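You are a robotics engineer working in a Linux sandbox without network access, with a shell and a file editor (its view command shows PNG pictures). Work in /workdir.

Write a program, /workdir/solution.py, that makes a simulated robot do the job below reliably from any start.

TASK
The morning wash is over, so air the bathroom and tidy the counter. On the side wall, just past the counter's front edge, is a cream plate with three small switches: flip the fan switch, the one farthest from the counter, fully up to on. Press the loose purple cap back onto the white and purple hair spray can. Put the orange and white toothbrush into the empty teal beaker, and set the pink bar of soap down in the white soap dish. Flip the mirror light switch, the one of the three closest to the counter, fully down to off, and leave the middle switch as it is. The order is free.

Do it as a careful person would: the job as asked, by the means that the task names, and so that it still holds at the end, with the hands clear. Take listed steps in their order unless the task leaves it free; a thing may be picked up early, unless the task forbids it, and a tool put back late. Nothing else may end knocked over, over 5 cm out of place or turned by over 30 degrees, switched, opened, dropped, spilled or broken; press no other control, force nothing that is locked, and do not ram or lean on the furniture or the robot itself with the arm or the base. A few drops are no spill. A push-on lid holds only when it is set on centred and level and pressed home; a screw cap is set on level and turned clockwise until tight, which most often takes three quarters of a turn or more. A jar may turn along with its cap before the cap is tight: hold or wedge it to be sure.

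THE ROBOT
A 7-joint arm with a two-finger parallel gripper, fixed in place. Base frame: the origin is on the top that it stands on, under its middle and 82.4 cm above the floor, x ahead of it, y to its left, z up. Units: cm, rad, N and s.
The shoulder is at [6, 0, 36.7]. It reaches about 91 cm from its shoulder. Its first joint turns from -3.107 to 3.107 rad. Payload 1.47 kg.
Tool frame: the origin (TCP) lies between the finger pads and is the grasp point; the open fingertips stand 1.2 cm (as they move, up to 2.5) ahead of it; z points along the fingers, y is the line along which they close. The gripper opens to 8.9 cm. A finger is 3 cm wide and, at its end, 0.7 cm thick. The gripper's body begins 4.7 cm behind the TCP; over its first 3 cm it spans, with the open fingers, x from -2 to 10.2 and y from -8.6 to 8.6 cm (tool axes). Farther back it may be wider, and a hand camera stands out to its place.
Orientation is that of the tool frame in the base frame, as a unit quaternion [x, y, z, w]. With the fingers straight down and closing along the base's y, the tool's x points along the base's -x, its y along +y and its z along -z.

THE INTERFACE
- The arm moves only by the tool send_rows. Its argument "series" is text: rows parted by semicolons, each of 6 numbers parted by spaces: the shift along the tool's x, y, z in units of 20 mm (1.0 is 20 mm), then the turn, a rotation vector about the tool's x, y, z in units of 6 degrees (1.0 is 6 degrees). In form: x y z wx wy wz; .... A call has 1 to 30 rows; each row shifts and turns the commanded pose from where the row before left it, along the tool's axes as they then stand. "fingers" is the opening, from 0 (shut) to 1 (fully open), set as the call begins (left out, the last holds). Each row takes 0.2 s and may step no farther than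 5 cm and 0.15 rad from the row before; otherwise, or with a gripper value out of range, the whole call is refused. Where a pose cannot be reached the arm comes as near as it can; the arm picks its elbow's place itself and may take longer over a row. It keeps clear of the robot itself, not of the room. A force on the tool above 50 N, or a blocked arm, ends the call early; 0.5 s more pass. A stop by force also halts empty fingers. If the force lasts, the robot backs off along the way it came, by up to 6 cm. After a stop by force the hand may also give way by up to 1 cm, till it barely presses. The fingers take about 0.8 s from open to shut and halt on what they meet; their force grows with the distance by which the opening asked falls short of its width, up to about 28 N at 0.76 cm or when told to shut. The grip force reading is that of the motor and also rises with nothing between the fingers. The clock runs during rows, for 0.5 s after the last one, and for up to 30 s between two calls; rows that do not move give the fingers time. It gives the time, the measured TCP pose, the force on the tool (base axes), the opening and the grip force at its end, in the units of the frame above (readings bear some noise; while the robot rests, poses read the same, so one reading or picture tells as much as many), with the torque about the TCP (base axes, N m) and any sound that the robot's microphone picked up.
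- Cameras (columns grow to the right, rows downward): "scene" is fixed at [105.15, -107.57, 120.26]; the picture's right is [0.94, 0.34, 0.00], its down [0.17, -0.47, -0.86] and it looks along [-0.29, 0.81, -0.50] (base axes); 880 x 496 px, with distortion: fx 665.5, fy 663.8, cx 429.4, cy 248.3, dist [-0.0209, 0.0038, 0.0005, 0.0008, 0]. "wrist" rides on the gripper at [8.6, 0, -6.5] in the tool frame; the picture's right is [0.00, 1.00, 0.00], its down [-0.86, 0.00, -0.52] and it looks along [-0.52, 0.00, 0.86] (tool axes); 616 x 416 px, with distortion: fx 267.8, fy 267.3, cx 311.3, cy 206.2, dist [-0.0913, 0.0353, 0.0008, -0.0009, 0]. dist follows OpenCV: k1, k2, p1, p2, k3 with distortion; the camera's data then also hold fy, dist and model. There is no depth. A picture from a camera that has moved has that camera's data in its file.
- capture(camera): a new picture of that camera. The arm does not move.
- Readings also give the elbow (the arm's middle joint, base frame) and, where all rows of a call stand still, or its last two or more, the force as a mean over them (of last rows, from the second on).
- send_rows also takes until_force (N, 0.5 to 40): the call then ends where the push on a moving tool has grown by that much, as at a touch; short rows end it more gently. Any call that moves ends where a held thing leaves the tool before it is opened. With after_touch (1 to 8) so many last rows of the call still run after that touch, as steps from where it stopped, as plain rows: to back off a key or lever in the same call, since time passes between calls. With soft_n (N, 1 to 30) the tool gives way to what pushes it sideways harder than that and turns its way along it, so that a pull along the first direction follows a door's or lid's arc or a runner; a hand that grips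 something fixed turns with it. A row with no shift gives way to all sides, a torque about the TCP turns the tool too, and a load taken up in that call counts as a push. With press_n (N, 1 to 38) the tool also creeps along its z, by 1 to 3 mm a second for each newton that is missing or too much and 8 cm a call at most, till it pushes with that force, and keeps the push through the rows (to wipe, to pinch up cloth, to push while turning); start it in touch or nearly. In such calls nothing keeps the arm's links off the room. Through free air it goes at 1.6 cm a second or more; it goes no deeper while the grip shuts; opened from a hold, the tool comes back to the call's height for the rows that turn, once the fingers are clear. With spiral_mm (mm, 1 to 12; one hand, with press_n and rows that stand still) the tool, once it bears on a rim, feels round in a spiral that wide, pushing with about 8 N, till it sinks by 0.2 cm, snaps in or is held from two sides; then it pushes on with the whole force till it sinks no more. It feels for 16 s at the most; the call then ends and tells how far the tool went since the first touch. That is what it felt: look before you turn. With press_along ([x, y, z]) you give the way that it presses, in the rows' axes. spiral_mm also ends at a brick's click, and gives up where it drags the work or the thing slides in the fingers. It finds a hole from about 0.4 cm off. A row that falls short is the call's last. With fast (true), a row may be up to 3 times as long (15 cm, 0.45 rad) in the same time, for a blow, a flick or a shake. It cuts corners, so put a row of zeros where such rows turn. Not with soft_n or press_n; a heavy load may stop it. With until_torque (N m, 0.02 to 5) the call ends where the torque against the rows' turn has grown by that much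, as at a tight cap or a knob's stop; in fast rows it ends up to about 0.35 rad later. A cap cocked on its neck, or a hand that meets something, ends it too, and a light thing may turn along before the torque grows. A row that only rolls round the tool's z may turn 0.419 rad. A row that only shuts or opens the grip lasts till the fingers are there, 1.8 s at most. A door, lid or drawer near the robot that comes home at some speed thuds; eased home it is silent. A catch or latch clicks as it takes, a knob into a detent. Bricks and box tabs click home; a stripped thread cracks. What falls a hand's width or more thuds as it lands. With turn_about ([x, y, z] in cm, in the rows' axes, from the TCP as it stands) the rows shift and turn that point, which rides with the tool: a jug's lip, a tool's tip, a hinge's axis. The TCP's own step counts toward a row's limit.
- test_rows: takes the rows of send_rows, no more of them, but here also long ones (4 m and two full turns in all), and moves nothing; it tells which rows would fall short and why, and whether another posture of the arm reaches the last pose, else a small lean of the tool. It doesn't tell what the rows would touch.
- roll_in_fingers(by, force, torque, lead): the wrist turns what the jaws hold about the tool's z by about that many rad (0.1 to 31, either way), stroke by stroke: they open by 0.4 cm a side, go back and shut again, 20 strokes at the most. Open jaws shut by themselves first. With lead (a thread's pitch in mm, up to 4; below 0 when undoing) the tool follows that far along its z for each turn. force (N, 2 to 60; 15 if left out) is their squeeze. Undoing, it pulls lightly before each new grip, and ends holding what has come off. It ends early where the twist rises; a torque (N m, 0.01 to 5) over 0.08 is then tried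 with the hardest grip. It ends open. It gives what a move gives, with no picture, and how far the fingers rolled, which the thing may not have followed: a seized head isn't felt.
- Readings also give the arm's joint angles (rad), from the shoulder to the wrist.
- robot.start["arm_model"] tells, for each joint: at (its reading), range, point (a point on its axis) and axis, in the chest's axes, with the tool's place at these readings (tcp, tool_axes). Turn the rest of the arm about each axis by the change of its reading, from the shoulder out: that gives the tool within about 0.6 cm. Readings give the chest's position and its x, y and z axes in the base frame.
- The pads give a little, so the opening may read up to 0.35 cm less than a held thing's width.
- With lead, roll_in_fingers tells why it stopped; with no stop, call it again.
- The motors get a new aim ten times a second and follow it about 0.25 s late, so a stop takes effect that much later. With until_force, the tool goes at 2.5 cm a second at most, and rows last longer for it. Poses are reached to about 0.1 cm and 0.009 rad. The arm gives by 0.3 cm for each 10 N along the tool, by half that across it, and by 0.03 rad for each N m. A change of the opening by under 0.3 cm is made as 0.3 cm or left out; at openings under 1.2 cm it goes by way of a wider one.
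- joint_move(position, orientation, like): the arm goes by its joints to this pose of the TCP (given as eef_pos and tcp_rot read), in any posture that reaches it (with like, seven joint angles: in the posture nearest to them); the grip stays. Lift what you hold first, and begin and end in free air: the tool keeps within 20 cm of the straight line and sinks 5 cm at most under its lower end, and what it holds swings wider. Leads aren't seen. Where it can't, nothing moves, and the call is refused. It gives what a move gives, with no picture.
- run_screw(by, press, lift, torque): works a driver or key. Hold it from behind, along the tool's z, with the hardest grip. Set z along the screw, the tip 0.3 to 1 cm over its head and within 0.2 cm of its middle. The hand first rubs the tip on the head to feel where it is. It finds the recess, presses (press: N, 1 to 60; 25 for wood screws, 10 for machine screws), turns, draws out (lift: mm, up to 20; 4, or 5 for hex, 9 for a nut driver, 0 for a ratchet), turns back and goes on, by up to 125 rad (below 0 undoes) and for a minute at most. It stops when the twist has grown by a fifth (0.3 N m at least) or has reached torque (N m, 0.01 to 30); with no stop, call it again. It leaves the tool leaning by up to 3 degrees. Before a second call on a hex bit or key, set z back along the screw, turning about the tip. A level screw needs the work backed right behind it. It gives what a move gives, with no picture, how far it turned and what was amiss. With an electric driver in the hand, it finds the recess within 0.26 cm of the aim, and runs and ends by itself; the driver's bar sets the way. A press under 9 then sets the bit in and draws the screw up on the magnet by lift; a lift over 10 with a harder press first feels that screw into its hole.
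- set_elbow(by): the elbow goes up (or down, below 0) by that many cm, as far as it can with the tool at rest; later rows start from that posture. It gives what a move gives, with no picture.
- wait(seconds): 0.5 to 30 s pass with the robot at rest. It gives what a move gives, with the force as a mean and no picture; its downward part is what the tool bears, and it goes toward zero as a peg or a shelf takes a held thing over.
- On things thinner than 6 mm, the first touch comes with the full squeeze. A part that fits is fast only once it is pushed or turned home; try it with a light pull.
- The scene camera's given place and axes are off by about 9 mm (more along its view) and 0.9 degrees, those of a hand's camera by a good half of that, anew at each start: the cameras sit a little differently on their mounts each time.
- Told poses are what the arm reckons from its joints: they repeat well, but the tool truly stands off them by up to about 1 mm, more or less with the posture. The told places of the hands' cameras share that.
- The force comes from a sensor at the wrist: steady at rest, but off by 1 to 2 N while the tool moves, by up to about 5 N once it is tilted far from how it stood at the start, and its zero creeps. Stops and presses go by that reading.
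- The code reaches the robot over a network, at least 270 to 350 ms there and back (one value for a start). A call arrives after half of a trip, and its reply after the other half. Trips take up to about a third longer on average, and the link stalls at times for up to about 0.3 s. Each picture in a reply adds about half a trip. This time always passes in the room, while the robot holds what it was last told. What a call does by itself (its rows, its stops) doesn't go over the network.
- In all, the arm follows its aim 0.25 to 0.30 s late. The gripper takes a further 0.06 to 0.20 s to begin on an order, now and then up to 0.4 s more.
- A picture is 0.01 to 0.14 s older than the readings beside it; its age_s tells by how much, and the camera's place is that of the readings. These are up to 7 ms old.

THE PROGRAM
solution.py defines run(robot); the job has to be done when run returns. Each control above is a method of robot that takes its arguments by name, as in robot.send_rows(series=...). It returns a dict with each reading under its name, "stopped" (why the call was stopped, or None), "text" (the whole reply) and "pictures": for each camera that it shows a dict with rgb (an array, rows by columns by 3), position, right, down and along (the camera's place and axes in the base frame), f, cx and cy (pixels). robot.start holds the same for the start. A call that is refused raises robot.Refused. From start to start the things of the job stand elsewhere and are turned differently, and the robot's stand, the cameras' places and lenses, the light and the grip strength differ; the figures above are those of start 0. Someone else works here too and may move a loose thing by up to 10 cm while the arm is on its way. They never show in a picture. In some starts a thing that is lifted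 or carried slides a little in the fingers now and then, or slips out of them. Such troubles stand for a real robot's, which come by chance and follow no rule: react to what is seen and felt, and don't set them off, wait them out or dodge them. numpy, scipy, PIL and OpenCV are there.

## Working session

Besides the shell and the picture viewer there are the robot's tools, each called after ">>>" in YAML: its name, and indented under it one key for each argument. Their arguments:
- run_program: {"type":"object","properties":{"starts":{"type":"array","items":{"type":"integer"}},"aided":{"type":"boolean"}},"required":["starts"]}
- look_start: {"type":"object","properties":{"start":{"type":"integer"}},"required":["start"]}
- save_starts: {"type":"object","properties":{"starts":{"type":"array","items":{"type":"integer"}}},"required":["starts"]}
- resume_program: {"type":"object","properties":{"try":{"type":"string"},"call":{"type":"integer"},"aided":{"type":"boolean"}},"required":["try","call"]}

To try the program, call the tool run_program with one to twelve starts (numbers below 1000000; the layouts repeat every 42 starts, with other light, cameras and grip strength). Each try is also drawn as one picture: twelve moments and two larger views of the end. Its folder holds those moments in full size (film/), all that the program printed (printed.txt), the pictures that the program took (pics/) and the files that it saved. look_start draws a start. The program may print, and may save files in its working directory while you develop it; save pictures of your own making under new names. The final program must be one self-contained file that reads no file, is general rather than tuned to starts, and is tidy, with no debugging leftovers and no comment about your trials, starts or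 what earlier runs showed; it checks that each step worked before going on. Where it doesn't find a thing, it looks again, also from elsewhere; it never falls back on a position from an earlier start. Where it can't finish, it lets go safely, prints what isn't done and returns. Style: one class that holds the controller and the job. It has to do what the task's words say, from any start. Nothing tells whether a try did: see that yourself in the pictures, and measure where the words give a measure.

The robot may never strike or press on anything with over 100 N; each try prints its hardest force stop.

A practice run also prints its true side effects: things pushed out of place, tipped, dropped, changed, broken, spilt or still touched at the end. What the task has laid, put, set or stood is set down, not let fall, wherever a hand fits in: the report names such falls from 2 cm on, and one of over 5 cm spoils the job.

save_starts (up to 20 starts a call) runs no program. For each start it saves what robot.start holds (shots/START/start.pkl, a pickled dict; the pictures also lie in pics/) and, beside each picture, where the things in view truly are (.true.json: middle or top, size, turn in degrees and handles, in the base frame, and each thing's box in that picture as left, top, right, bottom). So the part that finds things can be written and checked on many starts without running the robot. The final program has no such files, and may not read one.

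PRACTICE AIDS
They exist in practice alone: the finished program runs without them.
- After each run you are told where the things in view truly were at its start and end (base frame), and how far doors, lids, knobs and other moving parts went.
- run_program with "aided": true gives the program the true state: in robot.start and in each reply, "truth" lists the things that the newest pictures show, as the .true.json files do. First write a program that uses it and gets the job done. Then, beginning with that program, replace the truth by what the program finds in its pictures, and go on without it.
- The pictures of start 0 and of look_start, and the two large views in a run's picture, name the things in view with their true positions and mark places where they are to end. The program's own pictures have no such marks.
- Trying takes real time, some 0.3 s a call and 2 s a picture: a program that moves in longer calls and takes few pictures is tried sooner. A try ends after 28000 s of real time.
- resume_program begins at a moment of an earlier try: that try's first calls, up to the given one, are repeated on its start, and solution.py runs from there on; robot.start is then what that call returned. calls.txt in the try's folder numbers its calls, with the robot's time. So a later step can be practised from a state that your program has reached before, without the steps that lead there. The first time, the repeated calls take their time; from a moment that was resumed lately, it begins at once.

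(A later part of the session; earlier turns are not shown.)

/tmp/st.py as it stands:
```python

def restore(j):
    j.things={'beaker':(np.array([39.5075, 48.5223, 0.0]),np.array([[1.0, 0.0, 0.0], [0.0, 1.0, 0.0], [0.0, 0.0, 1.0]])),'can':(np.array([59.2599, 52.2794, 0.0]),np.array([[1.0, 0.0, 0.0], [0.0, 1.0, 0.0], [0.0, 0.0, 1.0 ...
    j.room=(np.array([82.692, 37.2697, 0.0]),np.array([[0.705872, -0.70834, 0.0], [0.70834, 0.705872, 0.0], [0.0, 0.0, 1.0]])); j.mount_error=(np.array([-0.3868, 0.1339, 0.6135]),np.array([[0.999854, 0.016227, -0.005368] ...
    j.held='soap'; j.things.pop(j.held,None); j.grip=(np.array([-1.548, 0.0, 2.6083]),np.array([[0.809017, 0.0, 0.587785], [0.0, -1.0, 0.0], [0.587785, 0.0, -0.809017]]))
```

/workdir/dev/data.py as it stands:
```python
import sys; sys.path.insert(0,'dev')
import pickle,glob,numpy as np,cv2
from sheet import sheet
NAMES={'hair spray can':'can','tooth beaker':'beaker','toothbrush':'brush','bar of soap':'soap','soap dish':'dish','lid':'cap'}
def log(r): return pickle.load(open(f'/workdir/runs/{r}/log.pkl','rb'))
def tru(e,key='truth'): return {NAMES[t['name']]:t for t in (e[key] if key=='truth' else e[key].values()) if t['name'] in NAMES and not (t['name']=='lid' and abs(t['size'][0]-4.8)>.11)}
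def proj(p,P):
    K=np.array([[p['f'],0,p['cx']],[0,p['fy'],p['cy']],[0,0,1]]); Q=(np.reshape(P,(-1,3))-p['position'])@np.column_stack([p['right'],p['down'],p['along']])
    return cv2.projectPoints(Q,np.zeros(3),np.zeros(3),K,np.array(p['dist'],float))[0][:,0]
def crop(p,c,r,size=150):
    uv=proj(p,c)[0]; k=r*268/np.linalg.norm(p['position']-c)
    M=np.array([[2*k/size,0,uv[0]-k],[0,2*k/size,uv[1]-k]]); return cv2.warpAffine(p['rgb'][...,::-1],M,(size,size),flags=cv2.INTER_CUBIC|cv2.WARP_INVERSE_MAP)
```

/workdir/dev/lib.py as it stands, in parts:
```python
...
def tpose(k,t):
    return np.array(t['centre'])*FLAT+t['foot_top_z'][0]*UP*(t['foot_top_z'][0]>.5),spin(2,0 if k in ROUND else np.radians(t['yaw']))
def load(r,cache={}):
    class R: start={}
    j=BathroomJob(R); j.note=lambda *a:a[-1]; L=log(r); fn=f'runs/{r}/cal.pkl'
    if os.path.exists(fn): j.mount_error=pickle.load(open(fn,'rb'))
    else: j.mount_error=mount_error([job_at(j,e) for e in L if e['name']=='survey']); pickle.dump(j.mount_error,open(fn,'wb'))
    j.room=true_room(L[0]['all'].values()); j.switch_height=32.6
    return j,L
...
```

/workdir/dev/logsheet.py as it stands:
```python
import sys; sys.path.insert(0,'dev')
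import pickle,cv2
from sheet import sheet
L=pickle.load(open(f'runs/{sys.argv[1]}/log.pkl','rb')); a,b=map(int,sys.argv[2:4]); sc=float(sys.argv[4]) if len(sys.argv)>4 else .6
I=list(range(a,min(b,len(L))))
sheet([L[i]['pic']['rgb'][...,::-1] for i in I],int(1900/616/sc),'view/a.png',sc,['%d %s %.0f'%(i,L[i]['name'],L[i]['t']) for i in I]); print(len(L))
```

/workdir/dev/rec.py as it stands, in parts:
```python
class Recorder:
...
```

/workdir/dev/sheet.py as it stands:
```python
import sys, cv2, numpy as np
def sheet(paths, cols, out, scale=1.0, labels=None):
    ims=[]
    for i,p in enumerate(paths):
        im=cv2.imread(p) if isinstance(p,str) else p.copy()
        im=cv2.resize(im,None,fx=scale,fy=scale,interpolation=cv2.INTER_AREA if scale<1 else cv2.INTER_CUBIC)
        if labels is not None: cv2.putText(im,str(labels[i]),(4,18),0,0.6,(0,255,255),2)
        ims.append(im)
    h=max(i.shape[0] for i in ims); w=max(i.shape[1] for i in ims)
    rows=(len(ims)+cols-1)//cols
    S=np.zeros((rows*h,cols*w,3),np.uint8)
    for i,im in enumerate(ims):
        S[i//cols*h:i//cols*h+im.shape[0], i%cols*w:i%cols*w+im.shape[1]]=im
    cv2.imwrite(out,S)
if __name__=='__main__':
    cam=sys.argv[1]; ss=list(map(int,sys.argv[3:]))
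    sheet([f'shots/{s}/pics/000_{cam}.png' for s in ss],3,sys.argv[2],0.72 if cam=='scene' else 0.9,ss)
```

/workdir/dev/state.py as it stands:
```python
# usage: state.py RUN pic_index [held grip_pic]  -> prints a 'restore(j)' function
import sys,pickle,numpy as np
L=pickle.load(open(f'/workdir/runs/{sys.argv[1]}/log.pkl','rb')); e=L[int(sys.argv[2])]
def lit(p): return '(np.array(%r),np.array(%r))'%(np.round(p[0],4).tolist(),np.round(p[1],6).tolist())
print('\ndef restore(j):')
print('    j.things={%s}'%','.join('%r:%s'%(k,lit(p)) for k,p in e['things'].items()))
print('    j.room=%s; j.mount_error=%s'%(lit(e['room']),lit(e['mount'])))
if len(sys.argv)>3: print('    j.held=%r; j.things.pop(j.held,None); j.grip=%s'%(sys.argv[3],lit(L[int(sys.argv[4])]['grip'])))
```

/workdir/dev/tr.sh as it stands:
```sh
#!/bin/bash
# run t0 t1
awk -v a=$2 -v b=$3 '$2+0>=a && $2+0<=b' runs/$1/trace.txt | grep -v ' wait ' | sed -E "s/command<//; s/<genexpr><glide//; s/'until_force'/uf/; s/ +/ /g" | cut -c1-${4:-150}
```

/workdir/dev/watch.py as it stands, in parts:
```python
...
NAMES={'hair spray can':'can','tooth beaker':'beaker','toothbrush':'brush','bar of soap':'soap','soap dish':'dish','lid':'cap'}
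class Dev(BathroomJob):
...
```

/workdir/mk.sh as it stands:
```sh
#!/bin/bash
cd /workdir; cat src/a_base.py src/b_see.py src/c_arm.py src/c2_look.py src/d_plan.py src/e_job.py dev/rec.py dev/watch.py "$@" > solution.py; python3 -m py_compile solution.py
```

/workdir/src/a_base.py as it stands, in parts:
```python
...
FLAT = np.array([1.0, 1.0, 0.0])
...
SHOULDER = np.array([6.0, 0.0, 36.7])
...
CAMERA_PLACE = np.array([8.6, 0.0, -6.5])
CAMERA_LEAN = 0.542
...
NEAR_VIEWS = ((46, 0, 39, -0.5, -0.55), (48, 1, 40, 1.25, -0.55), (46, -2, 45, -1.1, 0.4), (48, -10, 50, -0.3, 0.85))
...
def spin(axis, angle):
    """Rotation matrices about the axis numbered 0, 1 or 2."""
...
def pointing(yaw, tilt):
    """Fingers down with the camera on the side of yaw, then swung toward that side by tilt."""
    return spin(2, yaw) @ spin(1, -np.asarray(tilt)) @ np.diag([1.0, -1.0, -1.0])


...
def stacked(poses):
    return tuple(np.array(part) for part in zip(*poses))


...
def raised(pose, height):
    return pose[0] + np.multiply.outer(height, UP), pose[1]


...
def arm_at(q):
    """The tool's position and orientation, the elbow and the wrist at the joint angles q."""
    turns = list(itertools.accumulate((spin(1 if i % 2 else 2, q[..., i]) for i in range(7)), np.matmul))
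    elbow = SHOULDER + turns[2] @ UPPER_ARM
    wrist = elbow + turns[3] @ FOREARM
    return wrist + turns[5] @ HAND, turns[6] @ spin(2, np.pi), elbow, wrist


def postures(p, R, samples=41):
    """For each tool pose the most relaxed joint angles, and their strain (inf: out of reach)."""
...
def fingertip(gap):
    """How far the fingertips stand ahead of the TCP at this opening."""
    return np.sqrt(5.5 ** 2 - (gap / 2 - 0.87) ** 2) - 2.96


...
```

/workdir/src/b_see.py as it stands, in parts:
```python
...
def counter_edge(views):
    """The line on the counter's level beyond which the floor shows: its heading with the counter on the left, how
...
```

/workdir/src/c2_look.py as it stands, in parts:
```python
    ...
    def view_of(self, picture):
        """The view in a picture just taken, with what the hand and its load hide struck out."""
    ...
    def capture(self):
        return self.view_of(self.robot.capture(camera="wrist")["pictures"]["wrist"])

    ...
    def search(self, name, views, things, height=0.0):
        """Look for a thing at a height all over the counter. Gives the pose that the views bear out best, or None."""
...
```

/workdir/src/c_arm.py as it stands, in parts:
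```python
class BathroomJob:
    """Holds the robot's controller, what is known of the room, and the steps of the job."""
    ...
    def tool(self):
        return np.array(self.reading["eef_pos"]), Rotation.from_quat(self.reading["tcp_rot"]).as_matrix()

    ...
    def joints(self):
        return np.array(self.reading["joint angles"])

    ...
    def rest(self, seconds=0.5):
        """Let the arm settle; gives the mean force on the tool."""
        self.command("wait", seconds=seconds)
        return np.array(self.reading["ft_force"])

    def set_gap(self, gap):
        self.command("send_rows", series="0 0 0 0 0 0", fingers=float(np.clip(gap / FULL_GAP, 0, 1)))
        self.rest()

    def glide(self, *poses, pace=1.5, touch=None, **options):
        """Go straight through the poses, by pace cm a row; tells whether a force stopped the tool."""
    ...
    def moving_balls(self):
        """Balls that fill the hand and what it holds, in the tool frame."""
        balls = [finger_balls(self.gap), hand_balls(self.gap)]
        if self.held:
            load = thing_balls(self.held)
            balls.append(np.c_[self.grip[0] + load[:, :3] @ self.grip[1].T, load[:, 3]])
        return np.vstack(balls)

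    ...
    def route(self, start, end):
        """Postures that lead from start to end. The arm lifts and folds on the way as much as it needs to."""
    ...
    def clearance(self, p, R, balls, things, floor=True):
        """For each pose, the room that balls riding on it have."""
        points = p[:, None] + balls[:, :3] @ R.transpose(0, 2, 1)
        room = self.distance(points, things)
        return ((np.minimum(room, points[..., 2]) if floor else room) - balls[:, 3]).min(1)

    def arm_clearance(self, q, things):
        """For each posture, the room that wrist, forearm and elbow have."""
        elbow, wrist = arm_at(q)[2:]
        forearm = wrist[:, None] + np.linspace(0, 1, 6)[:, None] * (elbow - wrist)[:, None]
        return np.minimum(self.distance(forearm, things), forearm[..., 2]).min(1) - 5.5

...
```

```bash
cd /workdir; cat > /tmp/d24.py <<'E'
import sys; sys.path.insert(0,'dev')
from lib import *
s=pickle.load(open('shots/24/start.pkl','rb'))
class R: start=s
j=BathroomJob(R); j.note=lambda *a:a[-1]
print(j.joints,j.tool[0],s['elbow'],arm_at(j.joints)[2])
v=j.view_of(s['pictures']['wrist']); print(counter_edge([v]))
print('arm',j.arm_clearance(j.joints[None],{}),'hand',j.clearance(*stacked([j.tool]),j.moving_balls(),{}))
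along=counter_edge([v])[0]
for *place,yaw,pitch in NEAR_VIEWS:
    Rm=pointing(along+yaw,pitch+CAMERA_LEAN); goal=(SHOULDER*FLAT+spin(2,along)@place-Rm@CAMERA_PLACE,Rm)
    end,strain=postures(*stacked([goal]),121); print(end,strain)
    try: print(j.route(j.joints,end[0]))
    except Setback as e: print(e)
    q=j.joints+np.linspace(0,1,25)[:,None]*(end[0]-j.joints); print(j.arm_clearance(q,{}))
for i in range(60):
    s=pickle.load(open(f'shots/{i}/start.pkl','rb')); q=np.array(s['joint angles'])
    print(i,q,j.arm_clearance(q[None],{}),np.array(s['elbow']))
E
python3 /tmp/d24.py
```

```text
[-1.31 -0.88  0.52  2.02  0.42  1.91  2.33] [31.58 -5.47 52.04] [3.48, 19.7, 58.81] [ 3.54 19.73 58.85]
(np.float64(0.773180858633488), np.float64(-13.0), np.float64(31.089193190385465))
arm [4.29] hand [18.43]
[[ 0.78 -0.27  0.09  2.32  0.03  1.09  0.58]] [0.03]
there is no free way for the arm
[ 4.29  2.58  1.03 -0.29 -1.3  -1.92 -2.08 -1.79 -1.13 -0.2   0.89  2.07  3.29  4.5   5.69  6.82  7.89  8.89  9.8  10.63 11.35 11.98 12.5  12.86 12.88]
[[ 0.59 -0.04  0.03  2.06 -0.01  1.12 -1.4 ]] [0.1]
there is no free way for the arm
[ 4.29  2.77  1.47  0.45 -0.22 -0.49 -0.36  0.14  0.92  1.89  2.99  4.16  5.34  6.51  7.65  8.74  9.75 10.69 11.54 12.3  12.96 13.51 13.95 14.29 14.5 ]
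[[ 0.43 -0.14  0.64  2.35 -1.05  1.03  2.03]] [0.68]
there is no free way for the arm
[ 4.29  2.98  1.82  0.85  0.1  -0.39 -0.59 -0.52 -0.19  0.34  1.02  1.8   2.65  3.53  4.42  5.29  6.12  6.92  7.66  8.34  8.95  9.48  9.94 10.32 10.4 ]
[[ 0.61  0.08  0.06  2.64  0.23 -0.98 -0.1 ]] [0.01]
there is no free way for the arm
[ 4.29  2.78  1.53  0.62  0.1   0.02  0.36  1.05  1.99  3.1   4.3   5.56  6.81  8.03  9.21 10.32 11.34 12.27 12.5  11.9  11.32 10.76 10.22  9.71  9.22]
0 [-1.73 -0.75  0.76  1.49  0.6   2.15  2.39] [12.79] [12.28 16.49 60.69]
1 [ 1.5  -0.5  -0.69  1.58 -0.33  1.94 -2.4 ] [17.22] [  8.51 -10.68  64.41]
2 [ 1.33 -0.54 -0.58  1.6  -0.31  1.99 -2.46] [17.08] [  6.01 -11.6   64.1 ]
3 [ 0.67 -0.16 -0.07  1.52 -0.01  1.78 -2.54] [13.96] [ 6.69  0.09 66.51]
4 [-0.97  0.02  0.01  1.45  0.    1.68  2.18] [18.38] [ 9.39 -4.8  65.9 ]
5 [ 0.79 -0.27  0.1   1.52  0.03  1.88 -2.24] [12.53] [ 3.68 -1.5  66.3 ]
6 [ 1.36 -0.36  0.12  1.57  0.05  1.94 -1.65] [6.26] [ 4.19 -5.3  65.91]
7 [ 1.13 -0.36  0.1   1.83  0.04  1.67 -1.91] [10.18] [ 3.19 -4.6  66.  ]
8 [-0.89 -0.21  0.36  1.43  0.08  1.91  2.64] [12.57] [ 6.7   2.1  66.42]
9 [ 1.13 -0.55 -0.56  1.87 -0.28  1.74 -2.55] [17.03] [  3.71 -11.59  64.01]
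10 [ 1.3  -0.55 -0.65  1.69 -0.34  1.89 -2.53] [16.99] [  5.9  -12.11  63.91]
11 [ 1.15 -0.32  0.1   1.78  0.03  1.68 -1.89] [10.07] [ 3.69 -3.67 66.1 ]
12 [ 0.54 -0.13  0.09  1.5   0.01  1.76 -2.52] [13.52] [ 7.1   1.21 66.39]
13 [ 0.69 -0.33  0.06  1.48  0.02  1.99 -2.39] [13.01] [ 2.39 -2.59 66.11]
14 [ 0.76 -0.31  0.04  1.55  0.01  1.89 -2.35] [13.28] [ 2.99 -2.49 66.19]
15 [-1.75 -0.33  0.02  1.54  0.01  1.93  1.41] [11.33] [ 6.89  4.5  66.11]
16 [ 1.51 -0.37 -0.72  1.42 -0.27  2.   -2.42] [17.94] [ 8.99 -7.21 65.4 ]
17 [-0.88 -0.21  0.04  1.51  0.01  1.84  2.3 ] [12.71] [ 5.6   0.82 66.5 ]
18 [ 1.24 -0.73 -0.5   1.74 -0.37  2.05 -2.45] [16.19] [  3.22 -16.09  61.58]
19 [-1.74 -0.79  0.75  1.54  0.61  2.14  2.35] [13.05] [12.52 17.29 59.99]
20 [ 1.31 -0.1   0.09  1.45  0.01  1.79 -1.75] [8.99] [ 6.21  2.32 66.41]
21 [-1.1   0.04  0.12  1.39 -0.    1.72  2.16] [18.3] [ 9.38 -5.29 65.79]
22 [ 1.31 -0.67 -0.52  1.57 -0.38  2.14 -2.46] [16.45] [  4.82 -14.8   62.5 ]
23 [-1.74 -0.81  0.75  1.56  0.63  2.14  2.35] [13.08] [12.58 17.7  59.69]
24 [-1.31 -0.88  0.52  2.02  0.42  1.91  2.33] [4.29] [ 3.48 19.7  58.81]
25 [-0.97 -0.26  0.07  1.7   0.02  1.7   2.24] [11.28] [ 5.   2.1 66.4]
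26 [-0.73 -0.38  0.33  1.75  0.12  1.75  2.74] [7.35] [ 2.51  5.39 65.8 ]
27 [-0.6  -0.18 -0.15  1.68 -0.03  1.63  2.39] [13.68] [ 5.5  -0.6  66.51]
28 [ 1.14  0.02  0.05  1.25  0.    1.87 -1.95] [11.77] [ 8.1   5.3  65.91]
29 [-0.69 -0.46  0.12  1.78  0.06  1.82  2.57] [5.07] [-0.09  5.89 65.2 ]
30 [ 1.27 -0.71 -0.52  1.64 -0.38  2.11 -2.48] [16.29] [  3.9 -15.6  62. ]
31 [-0.68 -0.26 -0.07  1.72 -0.02  1.68  2.4 ] [11.13] [ 3.9   1.29 66.43]
32 [ 1.37 -0.56 -0.64  1.77 -0.34  1.83 -2.42] [16.9] [  6.6  -12.5   63.68]
33 [-1.77 -0.92  0.76  1.81  0.64  2.    2.19] [14.39] [13.71 19.81 57.62]
34 [ 1.08 -0.16  0.12  1.32  0.02  1.97 -1.93] [10.88] [ 5.71  0.79 66.49]
35 [-1.62 -0.73  0.56  1.54  0.45  2.2   2.23] [10.1] [ 9.59 16.   61.52]
36 [-0.94 -0.22  0.02  1.41  0.    1.95  2.22] [12.24] [ 5.29  1.11 66.41]
37 [ 1.71 -0.38 -0.99  1.54 -0.33  1.8  -2.47] [17.61] [11.39 -7.5  65.  ]
38 [ 0.45 -0.08  0.06  1.45  0.    1.77 -2.63] [14.36] [ 8.5   1.5  66.28]
39 [-1.31  0.03 -0.01  1.42  0.    1.7   1.83] [18.34] [ 7.6  -5.8  65.88]
40 [ 1.27 -0.35  0.11  1.5   0.04  1.99 -1.75] [7.9] [ 3.9  -4.8  66.01]
41 [ 0.95 -0.21  0.11  1.42  0.02  1.93 -2.08] [11.94] [ 4.9  -0.49 66.4 ]
42 [ 1.07 -0.18  0.1   1.39  0.02  1.94 -1.96] [11.14] [ 5.4  0.  66.5]
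43 [-0.89 -0.17  0.49  1.62  0.08  1.67  2.75] [13.44] [ 7.61  1.89 66.41]
44 [ 1.07 -0.71 -0.35  2.01 -0.23  1.81 -2.4 ] [16.33] [  0.21 -14.4   62.11]
45 [ 1.4  -0.78 -0.63  1.8  -0.46  1.97 -2.41] [15.98] [  6.09 -17.69  60.6 ]
46 [-1.17 -0.39  0.08  1.85  0.03  1.68  2.05] [8.14] [ 3.91  5.9  65.8 ]
47 [ 0.64 -0.32  0.18  1.8   0.06  1.66 -2.32] [11.81] [ 1.92 -1.91 66.09]
48 [ 0.65 -0.28  0.1   1.54  0.03  1.89 -2.39] [12.77] [ 3.11 -1.51 66.3 ]
49 [ 0.65 -0.13  0.1   1.37  0.01  1.9  -2.4 ] [13.25] [ 6.7   1.19 66.39]
50 [ 1.3  -0.55 -0.54  1.69 -0.29  1.92 -2.41] [17.04] [  5.6  -11.79  64.  ]
51 [-0.76 -0.3   0.24  1.62  0.07  1.81  2.63] [9.82] [ 4.2   3.49 66.21]
52 [ 1.49 -0.66 -0.69  1.85 -0.41  1.81 -2.34] [16.42] [  8.08 -14.91  62.41]
53 [ 0.2   0.07  0.29  1.4  -0.02  1.68 -2.65] [16.96] [12.63  2.91 65.61]
54 [ 1.51 -0.81 -0.79  1.82 -0.57  1.9  -2.44] [15.82] [  8.6  -18.8   59.69]
55 [ 1.32 -0.35  0.12  1.51  0.04  1.98 -1.69] [7.07] [ 4.1  -4.69 65.97]
56 [ 1.17 -0.03  0.1   1.41  0.    1.76 -1.87] [10.7] [ 7.2   4.19 66.11]
57 [-1.8  -0.85  0.76  1.73  0.61  2.02  2.19] [14.5] [13.99 18.09 58.9 ]
58 [ 0.75 -0.16 -0.15  1.61 -0.02  1.69 -2.54] [14.33] [ 6.78 -0.31 66.51]
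59 [-1.08 -0.41  0.08  1.87  0.03  1.68  2.14] [7.29] [ 3.11  6.22 65.69]
```

```bash
cd /workdir; grep -v "look \|T err" runs/034_start28/notes.txt | awk '$1>95 && $1<260' | cut -c1-160; tail -5 runs/034_start28/printed.txt
```

```text
117 pic 9 lever
117 lever 1.07 0.94 0.04 0.55 [-0.08  0.03  0.  ]
117 T room [ 0.07 -0.01  0.04] 0.1
120 pic 10 lever
120 lever 1.08 0.98 -0.01 0.51 [0. 0. 0.]
120 T room [ 0.07 -0.01  0.04] 0.1
152 pic 11 lever
152 lever 1.09 0.98 0.52 -0.05 [0. 0. 0.]
152 T room [ 0.07 -0.01  0.04] 0.1
152 plan soap put_home soap 2.21
162 pic 12 check_plan
168 pic 13 check_plan
174 pic 14 check_plan
184 gap 5.44
200 T held soap [-0.05 -0.01 -0.  ] 0.96
200 pic 15 check_plan
207 T held soap [-0.02 -0.01  0.05] 0.96
207 pic 16 check_plan
212 T held soap [-0.02  0.04  0.04] 0.96
212 pic 17 check_plan
226 off -0.02
234 relief -2.0
250 relief -1.9
solution.py:1357: RuntimeWarning: invalid value encountered in arccos
  e=compose(s.tool,s.grip); c=e[0]+e[1][:,2]*SIZE[k][2]/2; d=s.tool[1].T@(np.array(t['centre'])-c); dt=t['tilt']-np.degrees(np.arccos(e[1][2,2]))
The job is done.
```

```bash
cd /workdir; dev/tr.sh 034_start28 205 300 190; awk '$2+0>=212 && $2+0<=275' runs/034_start28/trace.txt | grep ' wait ' | sed -E 's/q\[[^]]*\]//; s/command<//' | cut -c1-140;  grep -v "look \|T err" runs/034_start28/notes.txt | awk '$1>=250 && $1<330' | cut -c1-160
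```

```text
107 205 send {uf: 6} p[29.06 27.58 12.68] q[ 1.24 0.04 -0.36 2.74 0.02 0.26 -3.07] F[ 0.1 0.2 -1.4] g5.44 
110 210 send {uf: 6} p[29.01 27.65 7.79] q[ 0.89 0.24 -0.02 2.72 -0.07 0.07 -2.99] F[-0.3 0.2 -1. ] g5.44 
113 214 send {uf: 6} p[28.99 27.49 7.78] q[ 0.83 0.24 0.02 2.72 -0.13 0.07 -2.95] F[-0.1 0.2 -0.9] g5.44 
116 220 send {uf: 3.5} p[28.94 27.6 4.94] q[ 0.82 0.37 -0.02 2.68 -0.4 -0.02 -2.73] F[-0.4 0.1 -1. ] g5.36 
118 224 send {uf: 2.5} p[29. 27.62 3.74] q[ 0.85 0.42 -0.06 2.67 -0.41 -0.05 -2.72] F[-0.2 0. 0. ] g5.36 stopped in row 12: the force on the tool changed by as much as was ask
120 227 set_gap<let_go send {'fingers': 0.6685393258426966} p[29.01 27.6 3.69] q[ 0.85 0.42 -0.06 2.67 -0.41 -0.06 -2.72] F[-0.5 -0.2 -1.8] g5.80 
122 231 send p[28.93 27.61 5.32] q[ 0.8 0.35 -0.01 2.69 -0.41 0. -2.73] F[-0.4 0.1 -3. ] g5.80 
125 236 send {uf: 4.0} p[29.03 27.66 4.9 ] q[ 0.81 0.37 -0.02 2.68 -0.41 -0.01 -2.72] F[-0.5 0. -2.8] g5.80 
127 240 send {uf: 3.0} p[29.08 27.68 3.68] q[ 0.84 0.42 -0.05 2.66 -0.42 -0.05 -2.71] F[-0.8 -0.1 -0.1] g5.80 stopped in row 13: the force on the tool changed by as much as was ask
129 243 set_gap<let_go send {'fingers': 0.7191011235955056} p[29.08 27.65 3.6 ] q[ 0.84 0.43 -0.06 2.66 -0.42 -0.06 -2.71] F[-0.3 -0.1 -2.1] g6.26 
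131 246 send p[28.96 27.57 5.29] q[ 0.79 0.35 -0. 2.69 -0.42 -0. -2.72] F[-0.4 0. -2.8] g6.26 
134 251 send {uf: 4.0} p[29.05 27.58 4.96] q[ 0.8 0.37 -0.01 2.68 -0.42 -0.01 -2.71] F[-0.3 0.2 -2.8] g6.26 
136 256 send {uf: 3.0} p[29.08 27.69 3.63] q[ 0.83 0.43 -0.05 2.66 -0.44 -0.06 -2.7 ] F[-0.4 -0.2 0.3] g6.34 stopped in row 14: the force on the tool changed by as much as was ask
138 263 set_gap<let_go send {'fingers': 0.6516853932584269} p[28.98 27.74 3.75] q[ 0.85 0.42 -0.06 2.66 -0.43 -0.05 -2.7 ] F[-1.8 1.7 2.5] g5.62 
140 267 send p[29.13 27.56 5.21] q[ 0.78 0.36 0. 2.68 -0.44 -0. -2.71] F[-0.4 0.3 -2.8] g5.51 
143 272 send {uf: 4.0} p[28.99 27.58 4.87] q[ 0.8 0.37 -0.01 2.68 -0.44 -0.01 -2.7 ] F[-0.2 0.3 -2.6] g5.51 
145 276 send {uf: 3.0} p[29.06 27.63 3.78] q[ 0.83 0.42 -0.05 2.66 -0.45 -0.05 -2.69] F[-0.6 0.1 -2.6] g5.51 stopped in row 13: the force on the tool changed by as much as was ask
147 279 set_gap<let_go send {'fingers': 0.7752808988764045} p[29. 27.59 3.71] q[ 0.84 0.42 -0.06 2.67 -0.45 -0.05 -2.69] F[-0.4 0. -2.5] g6.91 
149 282 send {uf: 15} p[29.01 27.61 6.71] q[ 0.71 0.29 0.08 2.7 -0.43 0.05 -2.72] F[-0.6 0.2 -2.7] g6.91 
151 287 send p[29.06 27.63 21.08] q[ 0.78 -0.24 0.1 2.69 0.03 0.58 -3.07] F[-0.4 0.2 -2.8] g6.91 
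153 290 swing<travel join [ 0.68 0.08 -0.03 2.18 0.23 1.16 -2.61] p[34.86 27.54 23.98] q[ 0.65 0.09 0. 2.18 0.22 1.16 -2.6 ] F[ 0. -0.2 0.5] g6.88 
156 294 set_gap<take send {'fingers': 0.7191011235955056} p[34.88 27.53 24. ] q[ 0.65 0.09 0. 2.18 0.22 1.16 -2.61] F[-0.3 -0.1 0.2] g6.41 
158 297 swing<travel join [ 0.73 0.31 0.01 1.87 0.14 1.16 -1.79] p[40.67 35.25 24.42] q[ 0.74 0.31 -0.01 1.87 0.15 1.16 -1.79] F[-0.6 -0.2 0.3] g6.41 
159 299 swing<travel join [ 0.81 0.53 0.01 1.55 0.07 1.16 -0.97] p[44.89 43.45 24.12] q[ 0.84 0.53 -0.03 1.55 0.09 1.16 -0.98] F[-0.2 0. 0. ] g6.41 
111 212 rest<glide wait  p[29.   27.64  7.8 ]  F[-0.2  0.1 -0.9] g5.44 
114 215 rest<glide wait  p[28.98 27.49  7.77]  F[-0.2  0.2 -0.9] g5.44 
115 217 rest<bring_home wait  p[28.98 27.49  7.77]  F[-0.2  0.3 -0.9] g5.44 
117 221 rest<glide wait  p[28.92 27.6   4.95]  F[-0.5  0.1 -1.1] g5.36 
119 226 rest<glide wait  p[29.   27.62  3.74]  F[-0.2  0.4  0. ] g5.36 
121 229 rest<set_gap wait  p[29.02 27.62  3.69]  F[-0.6 -0.1 -2.1] g5.80 
123 232 rest<glide wait  p[28.96 27.62  5.31]  F[-0.4  0.1 -2.8] g5.80 
124 234 rest<let_go wait  p[28.96 27.62  5.31]  F[-0.4  0.1 -2.9] g5.80 
126 237 rest<glide wait  p[29.03 27.67  4.91]  F[-0.5  0.  -2.9] g5.80 
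128 242 rest<glide wait  p[29.08 27.68  3.68]  F[-0.3  0.3 -0.3] g5.80 
130 244 rest<set_gap wait  p[29.09 27.67  3.61]  F[-0.5  0.  -2.4] g6.26 
132 248 rest<glide wait  p[28.99 27.58  5.28]  F[-0.4  0.1 -2.9] g6.26 
133 250 rest<let_go wait  p[28.99 27.58  5.28]  F[-0.4  0.2 -2.8] g6.26 
135 252 rest<glide wait  p[29.03 27.59  4.97]  F[-0.4  0.1 -2.7] g6.26 
137 257 rest<glide wait  p[29.07 27.69  3.63]  F[-0.2  0.2  0.3] g6.34 
139 265 rest<set_gap wait  p[28.99 27.74  3.75]  F[-2.   1.3  2.6] g5.62 
141 268 rest<glide wait  p[29.11 27.56  5.19]  F[-0.3  0.2 -2.8] g5.51 
142 270 rest<let_go wait  p[29.11 27.56  5.19]  F[-0.3  0.3 -2.8] g5.51 
144 273 rest<glide wait  p[28.98 27.59  4.89]  F[-0.3  0.3 -2.5] g5.51 
250 relief -1.9
270 relief -1.9
291 T MOVED soap [ 0.3  0.5 -4. ] tilt 0 tcp [ 5.98 -0.07 17.61]
291 pic 18 find
291 in dish 1.02 1.0 [0.51 0.71 0.9 ]
291 plan cap put_home cap 0.0
302 pic 19 check_plan
310 pic 20 check_plan
315 pic 21 check_plan
325 gap 4.57
```

```bash
cd /workdir; awk '$2+0>=170 && $2+0<=212 || $2+0>=279 && $2+0<=300' runs/034_start28/trace.txt | sed -E 's/q\[[^]]*\]//; s/command<//; s/<genexpr><glide//' | cut -c1-140; ls runs/034_start28/film runs/034_start28/; cat runs/034_start28/printed.txt
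```

```text
89 172  send {'until_force': 6} p[28.62 10.16  6.81]  F[-0.1  0.   0. ] g7.16 
90 174 rest<glide wait  p[28.61 10.15  6.81]  F[-0.1 -0.1 -0.1] g7.16 
92 176  send {'until_force': 6} p[28.64 10.19  3.85]  F[ 0.1 -0.1  0. ] g7.16 
93 178 rest<glide wait  p[28.63 10.18  3.84]  F[0. 0. 0.] g7.16 
94 179  send {'until_force': 6} p[28.67 10.11  2.83]  F[-0.3 -0.1 -0.2] g7.16 
95 180 rest<glide wait  p[28.66 10.12  2.84]  F[-0.2 -0.2 -0.1] g7.16 
96 182 set_gap<take send {'fingers': 0.0} p[28.66 10.12  2.86]  F[-0.4 -0.1  0.2] g5.44 
97 184 rest<set_gap wait  p[28.66 10.12  2.86]  F[-0.3 -0.1  0.2] g5.44 
98 186  send {'until_force': 15} p[28.65 10.14  5.82]  F[-0.3 -0.1 -1.1] g5.44 
99 187 rest<glide wait  p[28.67 10.16  5.82]  F[-0.2 -0.1 -1.2] g5.44 
100 190  send  p[28.64 10.07 21.97]  F[-0.2  0.  -0.8] g5.44 
101 192 rest<glide wait  p[28.62 10.05 21.93]  F[-0.3 -0.1 -1. ] g5.44 
102 194 swing<travel join [ 0.85 -0.52 -0.29  2.79 -0.16  0.87 -0.78] p[29.92 15.62 23.16]  F[-0.3  0.1 -1.1] g5.44 
103 196 swing<travel join [ 1.29 -0.48 -0.59  2.72 -0.34  0.8  -1.72] p[30.07 21.56 23.39]  F[-0.2 -0.1 -1.2] g5.44 
104 198 swing<travel join [ 1.74 -0.44 -0.88  2.66 -0.53  0.73 -2.66] p[28.94 27.45 22.75]  F[-0.3  0.3 -1.1] g5.44 
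105 200 rest<travel wait  p[28.94 27.46 22.75]  F[-0.3  0.1 -1.2] g5.44 
107 205  send {'until_force': 6} p[29.06 27.58 12.68]  F[ 0.1  0.2 -1.4] g5.44 
108 207 rest<glide wait  p[29.06 27.58 12.71]  F[-0.2  0.2 -1.4] g5.44 
110 210  send {'until_force': 6} p[29.01 27.65  7.79]  F[-0.3  0.2 -1. ] g5.44 
111 212 rest<glide wait  p[29.   27.64  7.8 ]  F[-0.2  0.1 -0.9] g5.44 
147 279 set_gap<let_go send {'fingers': 0.7752808988764045} p[29.   27.59  3.71]  F[-0.4  0.  -2.5] g6.91 
148 280 rest<set_gap wait  p[29.   27.59  3.71]  F[-0.4  0.  -2.5] g6.91 
149 282  send {'until_force': 15} p[29.01 27.61  6.71]  F[-0.6  0.2 -2.7] g6.91 
150 284 rest<glide wait  p[29.   27.6   6.68]  F[-0.4  0.  -2.7] g6.91 
151 287  send  p[29.06 27.63 21.08]  F[-0.4  0.2 -2.8] g6.91 
152 288 rest<glide wait  p[29.12 27.69 21.18]  F[-0.5  0.3 -0.2] g6.91 
153 290 swing<travel join [ 0.68  0.08 -0.03  2.18  0.23  1.16 -2.61] p[34.86 27.54 23.98]  F[ 0.  -0.2  0.5] g6.88 
154 291 rest<travel wait  p[34.88 27.53 24.01]  F[-0.4 -0.1  0.3] g6.88 
156 294 set_gap<take send {'fingers': 0.7191011235955056} p[34.88 27.53 24.  ]  F[-0.3 -0.1  0.2] g6.41 
157 295 rest<set_gap wait  p[34.88 27.53 24.  ]  F[-0.4 -0.1  0.2] g6.41 
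158 297 swing<travel join [ 0.73  0.31  0.01  1.87  0.14  1.16 -1.79] p[40.67 35.25 24.42]  F[-0.6 -0.2  0.3] g6.41 
159 299 swing<travel join [ 0.81  0.53  0.01  1.55  0.07  1.16 -0.97] p[44.89 43.45 24.12]  F[-0.2  0.   0. ] g6.41 
runs/034_start28/:
calls.txt
film
film.png
log.pkl
notes.txt
pics
printed.txt
solution.py
trace.txt

runs/034_start28/film:
00_0s.png
01_26s.png
02_66s.png
03_83s.png
04_108s.png
05_140s.png
06_177s.png
07_220s.png
08_272s.png
09_319s.png
10_398s.png
11_496s.png
solution.py:1357: RuntimeWarning: invalid value encountered in arccos
  e=compose(s.tool,s.grip); c=e[0]+e[1][:,2]*SIZE[k][2]/2; d=s.tool[1].T@(np.array(t['centre'])-c); dt=t['tilt']-np.degrees(np.arccos(e[1][2,2]))
The job is done.
```

View /workdir/runs/034_start28/film.png

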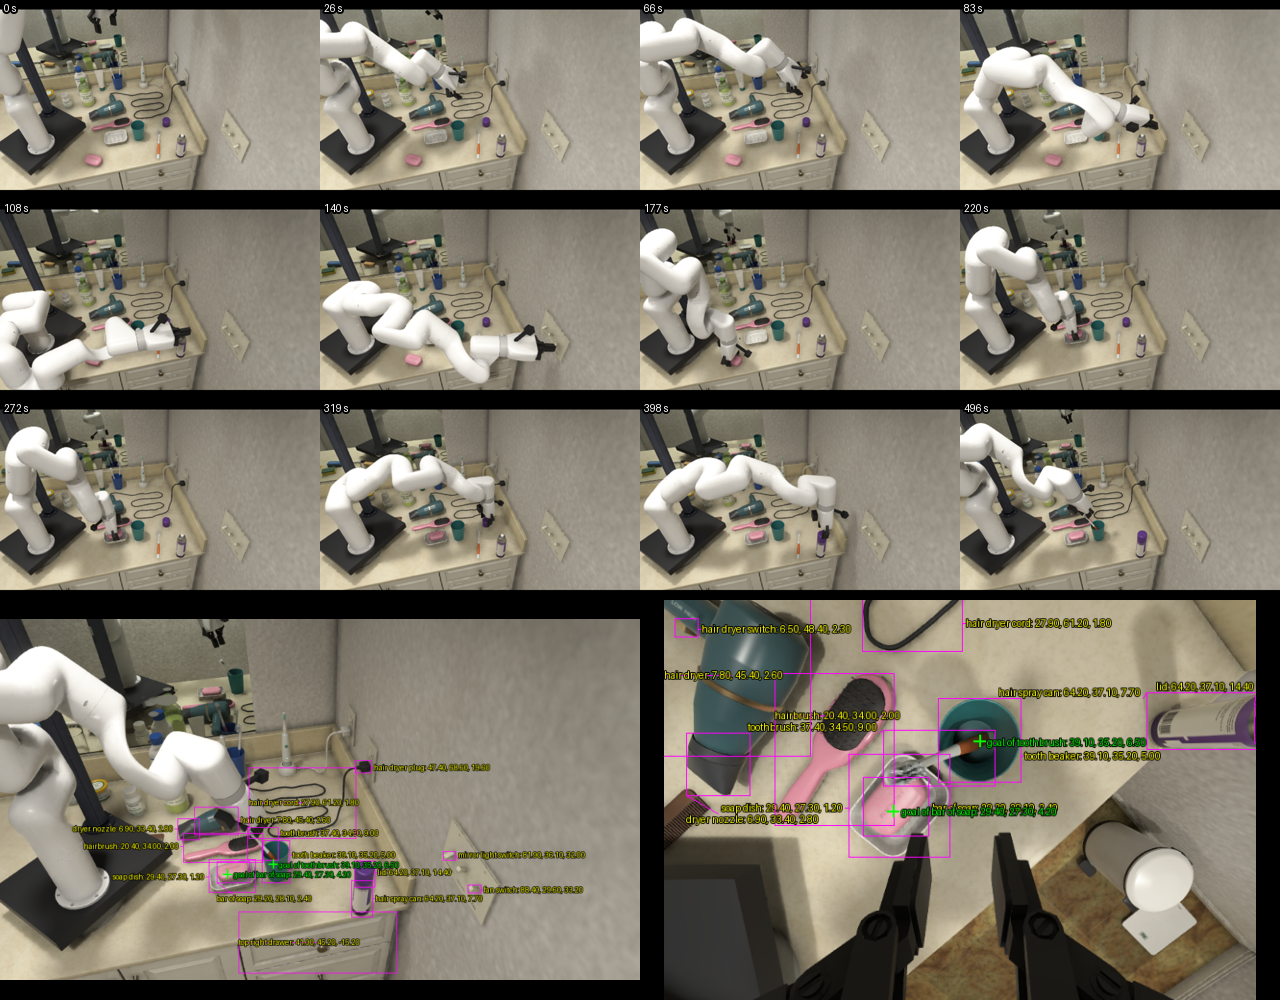

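```bash
cd /workdir; cat > /tmp/rel.py <<'E'
import sys; sys.path.insert(0,'dev')
from lib import *
import re
for r in sorted(glob.glob('runs/029_*')+glob.glob('runs/033_*')+glob.glob('runs/034_*')):
    L=pickle.load(open(r+'/log.pkl','rb')); E=[e for e in L if e['held']=='soap']
    if not E: continue
    e=E[-1]; T={NAMES.get(k,k):v for k,v in e['all'].items()}
    tr=open(r+'/trace.txt').read().split('\n')
    k=[i for i,l in enumerate(tr) if "0.66853" in l]
    if not k: continue
    k=k[-1]; g=[re.search(r' g([\d.]+)',tr[i]).group(1) for i in (k-1,k+1)]
    F=[re.search(r'F\[([^\]]*)\]',tr[i]).group(1).split()[2] for i in (k-1,k+1,k+4)]
    p=np.array(re.search(r'p\[([^\]]*)\]',tr[k+1]).group(1).split(),float)
    d=tpose('dish',T['dish']); R=e['tool'][1]
    tilt=np.degrees(np.arccos(-R[2,2])); yaw=np.degrees(np.arcsin(R[:,1]@d[1][:,0]))
    tip=p+R[:,2]*fingertip(5.8)
    low=min((tip+s*1.5*R[:,0] for s in (1,-1)),key=lambda v:v[2])
    rel=[l.split()[2] for l in open(r+'/notes.txt') if ' relief' in l]
    print(r[5:],'tilt %.0f yaw %.1f'%(tilt,yaw),'low corner',(low-d[0])@d[1],g,F,rel,'q6 %.2f'%e['q'][5])
E
python3 /tmp/rel.py; python3 dev/logsheet.py 034_start28 15 19
```

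```text
029_start12 tilt 18 yaw 0.1 low corner [ 0.49 -0.02  1.46] ['5.40', '5.92'] ['0.1', '0.2', '-0.2'] ['0.9'] q6 0.61
029_start14 tilt 18 yaw 0.5 low corner [-0.52 -0.09  1.92] ['5.41', '5.95'] ['-0.2', '-0.1', '-0.3'] ['0.7'] q6 -0.08
029_start17 tilt 18 yaw -0.0 low corner [0.44 0.   1.42] ['5.43', '5.97'] ['0.3', '-0.1', '-0.1'] ['1.0'] q6 0.23
029_start21 tilt 12 yaw -0.2 low corner [ 0.76 -0.04  1.54] ['5.47', '6.00'] ['0.5', '0.3', '0.4'] ['1.1'] q6 0.70
029_start26 tilt 30 yaw -1.4 low corner [-0.4   0.16  1.39] ['5.43', '5.95'] ['0.4', '0.5', '0.8'] ['0.9'] q6 0.68
029_start32 tilt 12 yaw -0.6 low corner [-0.88  0.01  1.44] ['5.44', '5.95'] ['0.', '0.2', '-0.3'] ['0.8'] q6 0.34
029_start4 tilt 30 yaw -0.5 low corner [-0.46  0.05  1.32] ['5.44', '5.96'] ['-0.1', '-0.1', '-0.2'] ['0.8'] q6 0.68
029_start57 tilt 30 yaw 0.5 low corner [-0.01 -0.06  1.42] ['5.36', '5.92'] ['-0.5', '-1.', '-0.5'] ['1.5'] q6 1.03
033_start1 tilt 24 yaw 0.4 low corner [0.49 0.02 1.38] ['5.45', '5.95'] ['0.2', '0.3', '0.4'] ['1.2'] q6 0.67
033_start13 tilt 24 yaw -0.0 low corner [ 0.71 -0.05  1.44] ['5.43', '5.95'] ['0.', '0.3', '0.2'] ['1.1'] q6 0.95
033_start16 tilt 24 yaw -0.3 low corner [ 0.55 -0.09  1.36] ['5.43', '5.95'] ['0.2', '0.', '0.'] ['0.6'] q6 0.87
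033_start18 tilt 30 yaw 0.1 low corner [-0.47  0.17  1.34] ['5.43', '5.95'] ['-0.1', '-0.2', '-0.5'] ['0.4'] q6 0.73
033_start19 tilt 18 yaw -0.6 low corner [-0.6   0.26  1.49] ['5.45', '5.96'] ['-0.4', '-0.2', '-0.5'] ['1.0'] q6 0.91
033_start2 tilt 12 yaw 0.8 low corner [ 1.08 -0.13  1.64] ['5.37', '5.91'] ['0.3', '0.1', '-0.2'] ['0.7'] q6 0.34
033_start20 tilt 18 yaw -0.8 low corner [ 0.7  -0.03  1.38] ['5.45', '5.97'] ['0.1', '0.2', '0.'] ['1.1'] q6 0.73
033_start3 tilt 42 yaw -0.2 low corner [0.09 0.02 1.29] ['5.40', '5.91'] ['-0.5', '0.7', '0.4'] ['1.0'] q6 1.50
033_start5 tilt 30 yaw -0.1 low corner [ 0.42 -0.08  1.38] ['5.43', '5.95'] ['-0.2', '0.2', '0.2'] ['1.1'] q6 1.02
033_start7 tilt 24 yaw -0.1 low corner [-0.47  0.05  1.54] ['5.39', '5.92'] ['-0.1', '-0.4', '-0.5'] ['1.0'] q6 0.53
033_start8 tilt 18 yaw -1.8 low corner [-0.82  0.06  1.4 ] ['5.45', '5.91'] ['-0.3', '-0.5', '-0.6'] ['0.6'] q6 0.39
033_start9 tilt 36 yaw 0.2 low corner [0.41 0.03 1.28] ['5.44', '5.92'] ['-0.2', '-0.5', '-0.7'] ['1.0'] q6 -0.78
034_start22 tilt 30 yaw -0.1 low corner [-0.24 -0.16  1.3 ] ['5.40', '5.93'] ['-0.2', '-0.2', '-0.3'] ['0.7'] q6 0.73
034_start23 tilt 6 yaw -0.2 low corner [ 1.19 -0.1   1.52] ['5.42', '5.95'] ['0.', '0.', '-0.2'] ['0.6'] q6 0.40
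034_start25 tilt 30 yaw -0.2 low corner [0.55 0.08 1.31] ['5.36', '5.92'] ['0.4', '0.6', '-0.2'] ['0.8'] q6 1.19
034_start27 tilt 12 yaw 0.3 low corner [0.99 0.05 1.53] ['5.43', '5.97'] ['1.1', '0.9', '0.7'] ['1.0'] q6 0.52
034_start28 tilt 6 yaw 0.1 low corner [-1.24  0.    1.39] ['5.36', '5.80'] ['0.', '-2.1', '-2.9'] ['-2.0', '-1.9', '-1.9'] q6 0.07
034_start29 tilt 30 yaw 0.6 low corner [-0.38 -0.    1.33] ['5.43', '5.96'] ['0.9', '0.9', '0.7'] ['0.8'] q6 0.82
034_start30 tilt 30 yaw -0.1 low corner [0.46 0.   1.33] ['5.43', '5.92'] ['0.1', '-0.1', '0.'] ['1.2'] q6 0.98
034_start31 tilt 30 yaw -0.1 low corner [ 0.47 -0.04  1.43] ['5.40', '5.97'] ['0.', '0.1', '0.1'] ['1.0'] q6 0.73
034_start33 tilt 24 yaw 0.3 low corner [-0.52  0.15  1.49] ['5.40', '5.96'] ['-0.1', '-0.1', '-0.1'] ['0.8'] q6 0.66
034_start34 tilt 30 yaw 0.0 low corner [ 0.43 -0.02  1.34] ['5.42', '5.98'] ['-0.6', '-0.3', '-0.6'] ['0.9'] q6 1.22
034_start35 tilt 0 yaw -0.5 low corner [-1.43  0.05  1.71] ['5.49', '6.01'] ['-0.1', '-0.2', '-0.4'] ['0.7'] q6 0.24
32
```

View /workdir/view/a.png

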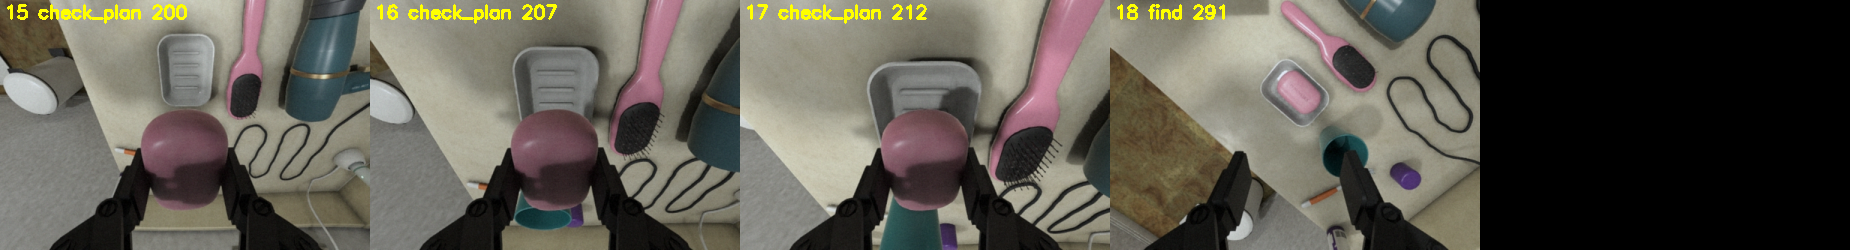

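```bash
cd /workdir; sed -n 116,156p runs/034_start28/calls.txt | cut -c1-170; python3 - <<'E'
import cv2
ims=[cv2.imread(f'/workdir/runs/034_start28/film/{n}.png') for n in('07_220s','08_272s')]
print(ims[0].shape)
h,w=ims[0].shape[:2]
c=[cv2.resize(i[int(h*.5):int(h*.8),int(w*.25):int(w*.47)],None,fx=4,fy=4,interpolation=cv2.INTER_CUBIC) for i in ims]
cv2.imwrite('/workdir/view/a.png',cv2.hconcat(c))
E
```

```text
116 219.8 s send_rows
117 221.1 s wait
118 224.5 s send_rows
119 225.8 s wait
120 227.1 s send_rows
121 228.6 s wait
122 230.6 s send_rows
123 231.9 s wait
124 234.2 s wait
125 235.6 s send_rows
126 236.8 s wait
127 240.4 s send_rows
128 241.7 s wait
129 243.0 s send_rows
130 244.4 s wait
131 246.4 s send_rows
132 247.8 s wait
133 250.1 s wait
134 251.1 s send_rows
135 252.5 s wait
136 256.1 s send_rows
137 257.4 s wait
138 263.3 s send_rows
139 264.6 s wait
140 266.7 s send_rows
141 268.1 s wait
142 270.4 s wait
143 271.5 s send_rows
144 272.8 s wait
145 276.2 s send_rows
146 277.5 s wait
147 279.0 s send_rows
148 280.4 s wait
149 282.4 s send_rows
150 283.7 s wait
151 286.6 s send_rows
152 287.9 s wait
153 289.6 s joint_move
154 291.0 s wait
155 291.3 s capture
156 293.7 s send_rows
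(400, 640, 3)
```

View /workdir/view/a.png

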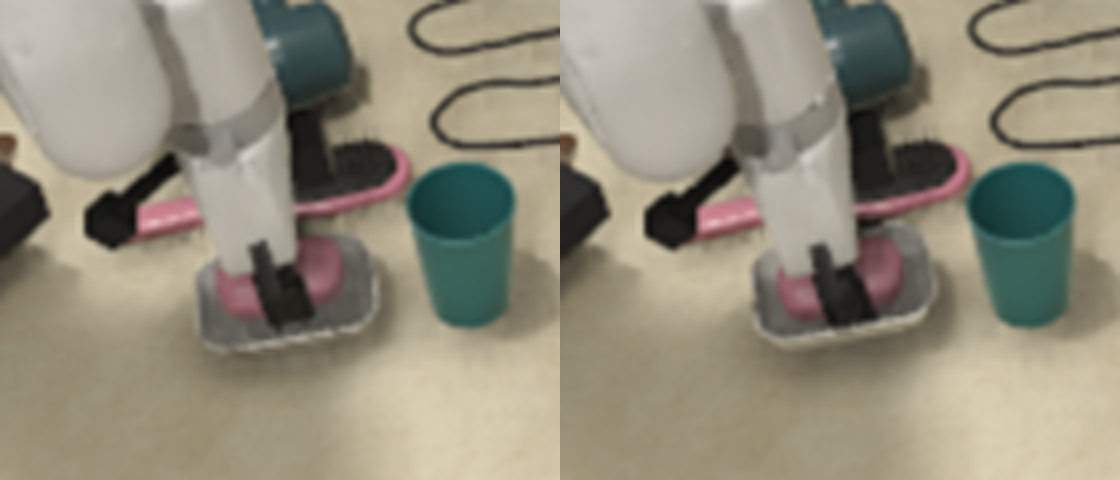

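```bash
cd /workdir; python3 dev/state.py 034_start28 17 soap 17 > /tmp/st.py; cat > /tmp/x.py <<'E'

def run(robot):
    j=Dev(Recorder(robot)); restore(j); j.rest()
    def show(w):
        r=j.robot.capture(camera='wrist'); T={NAMES.get(t['name']):t for t in r['truth']}
        print(w,j.tool[0],'g%.2f'%j.gap,np.array(j.reading['ft_force']),j.reading['gripper_force'],[(k,T[k]['centre'],T[k]['tilt'],T[k]['yaw']) for k in('soap','dish') if k in T])
    show('start'); j.held=None
    j.set_gap(5.95); show('open')
    j.glide(raised(j.tool,1.6),pace=.3); show('up')
E
./mk.sh /tmp/st.py /tmp/x.py
```

```text
(no output)
```

>>> resume_program:
  try: "034_start28"
  call: 119
  aided: true

```text
start 28: the program ran to its end; ended at 236 s after 8 calls; force stops 0; side effects: soap dish was pushed out of place; soap bar is still touched; soap dish is still touched; picture: runs/035_start28/film.png
truly, at the start (base frame, cm): fan switch middle [88.4, 29.6, 32.0], turned to -26.0 degrees (shut -26.0, open 26.0); hair spray can middle [64.1, 37.3, 7.7], turned 131.0 degrees; toothbrush middle [51.2, 36.8, 0.8], turned 119.0 degrees; tooth beaker middle [39.0, 35.2, 5.0], turned -72.0 degrees; bar of soap middle [28.9, 10.2, 1.5], turned -166.0 degrees; soap dish middle [29.0, 27.6, 1.2], turned 45.0 degrees; mirror light switch middle [81.9, 36.1, 33.2], turned to 26.0 degrees (shut -26.0, open 26.0)
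truly, at the end (base frame, cm): fan switch middle [88.4, 29.6, 33.2], turned to 26.0 degrees (shut -26.0, open 26.0); hair spray can middle [64.1, 37.3, 7.7], turned 131.0 degrees; toothbrush middle [51.2, 36.8, 0.8], turned 119.0 degrees; tooth beaker middle [39.0, 35.2, 5.0], turned -72.0 degrees; bar of soap middle [28.9, 27.6, 4.1], turned 45.0 degrees; soap dish middle [29.0, 27.6, 2.8], turned 45.0 degrees; mirror light switch middle [81.9, 36.1, 32.0], turned to -26.0 degrees (shut -26.0, open 26.0); hairbrush middle [20.4, 34.0, 2.0], turned 49.0 degrees; hair dryer middle [7.8, 45.4, 2.6], turned -9.0 degrees; top right drawer middle [41.0, 45.2, -15.2], slid to 0.0 (shut 0.0, open 42.0); lid middle [47.4, 51.6, 2.1], turned 45.0 degrees; hair dryer cord middle [27.9, 61.2, 1.8]; comb middle [-6.0, 23.0, 0.2], turned 38.0 degrees; multivitamin bottle middle [-15.5, 32.5, 4.8], turned 45.0 degrees
truly, parts that move: fan switch turns from -26 (shut) to 26 (open) degrees: -26 at the start, -26 to 26 on the way, 26 at the end; mirror light switch turns from -26 (shut) to 26 (open) degrees: 26 at the start, -26 to 26 on the way, -26 at the end; hair dryer switch slides from 0 (shut) to 30 (open) mm: -0 at the start, -0 to -0 on the way, -0 at the end; ceiling light switch turns from -26 (shut) to 26 (open) degrees: 26 at the start, 26 to 26 on the way, 26 at the end; top right drawer slides from 0 (shut) to 420 (open) mm: 0 at the start, 0 to 0 on the way, 0 at the end; right cupboard door turns from 0 (shut) to 105 (open) degrees: 0 at the start, 0 to 0 on the way, 0 at the end
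start [28.99 27.6   3.76] g5.40 [-0.2  0.3  0. ] 25.5 [('soap', [28.9, 27.5, 2.5], 4, 45.0), ('dish', [29.0, 27.6, 1.2], 0, 45.0)]
open [28.96 27.72  3.68] g5.76 [-0.3  0.4 -1.8] 0.0 [('soap', [28.8, 27.7, 2.5], 4, 45.0), ('dish', [28.9, 27.7, 1.2], 0, 45.0)]
up [29.01 27.63  5.3 ] g5.76 [-0.3  0.3 -2.9] 0.0 [('soap', [28.9, 27.6, 4.1], 4, 45.0), ('dish', [29.0, 27.6, 2.8], 0, 45.0)]
```

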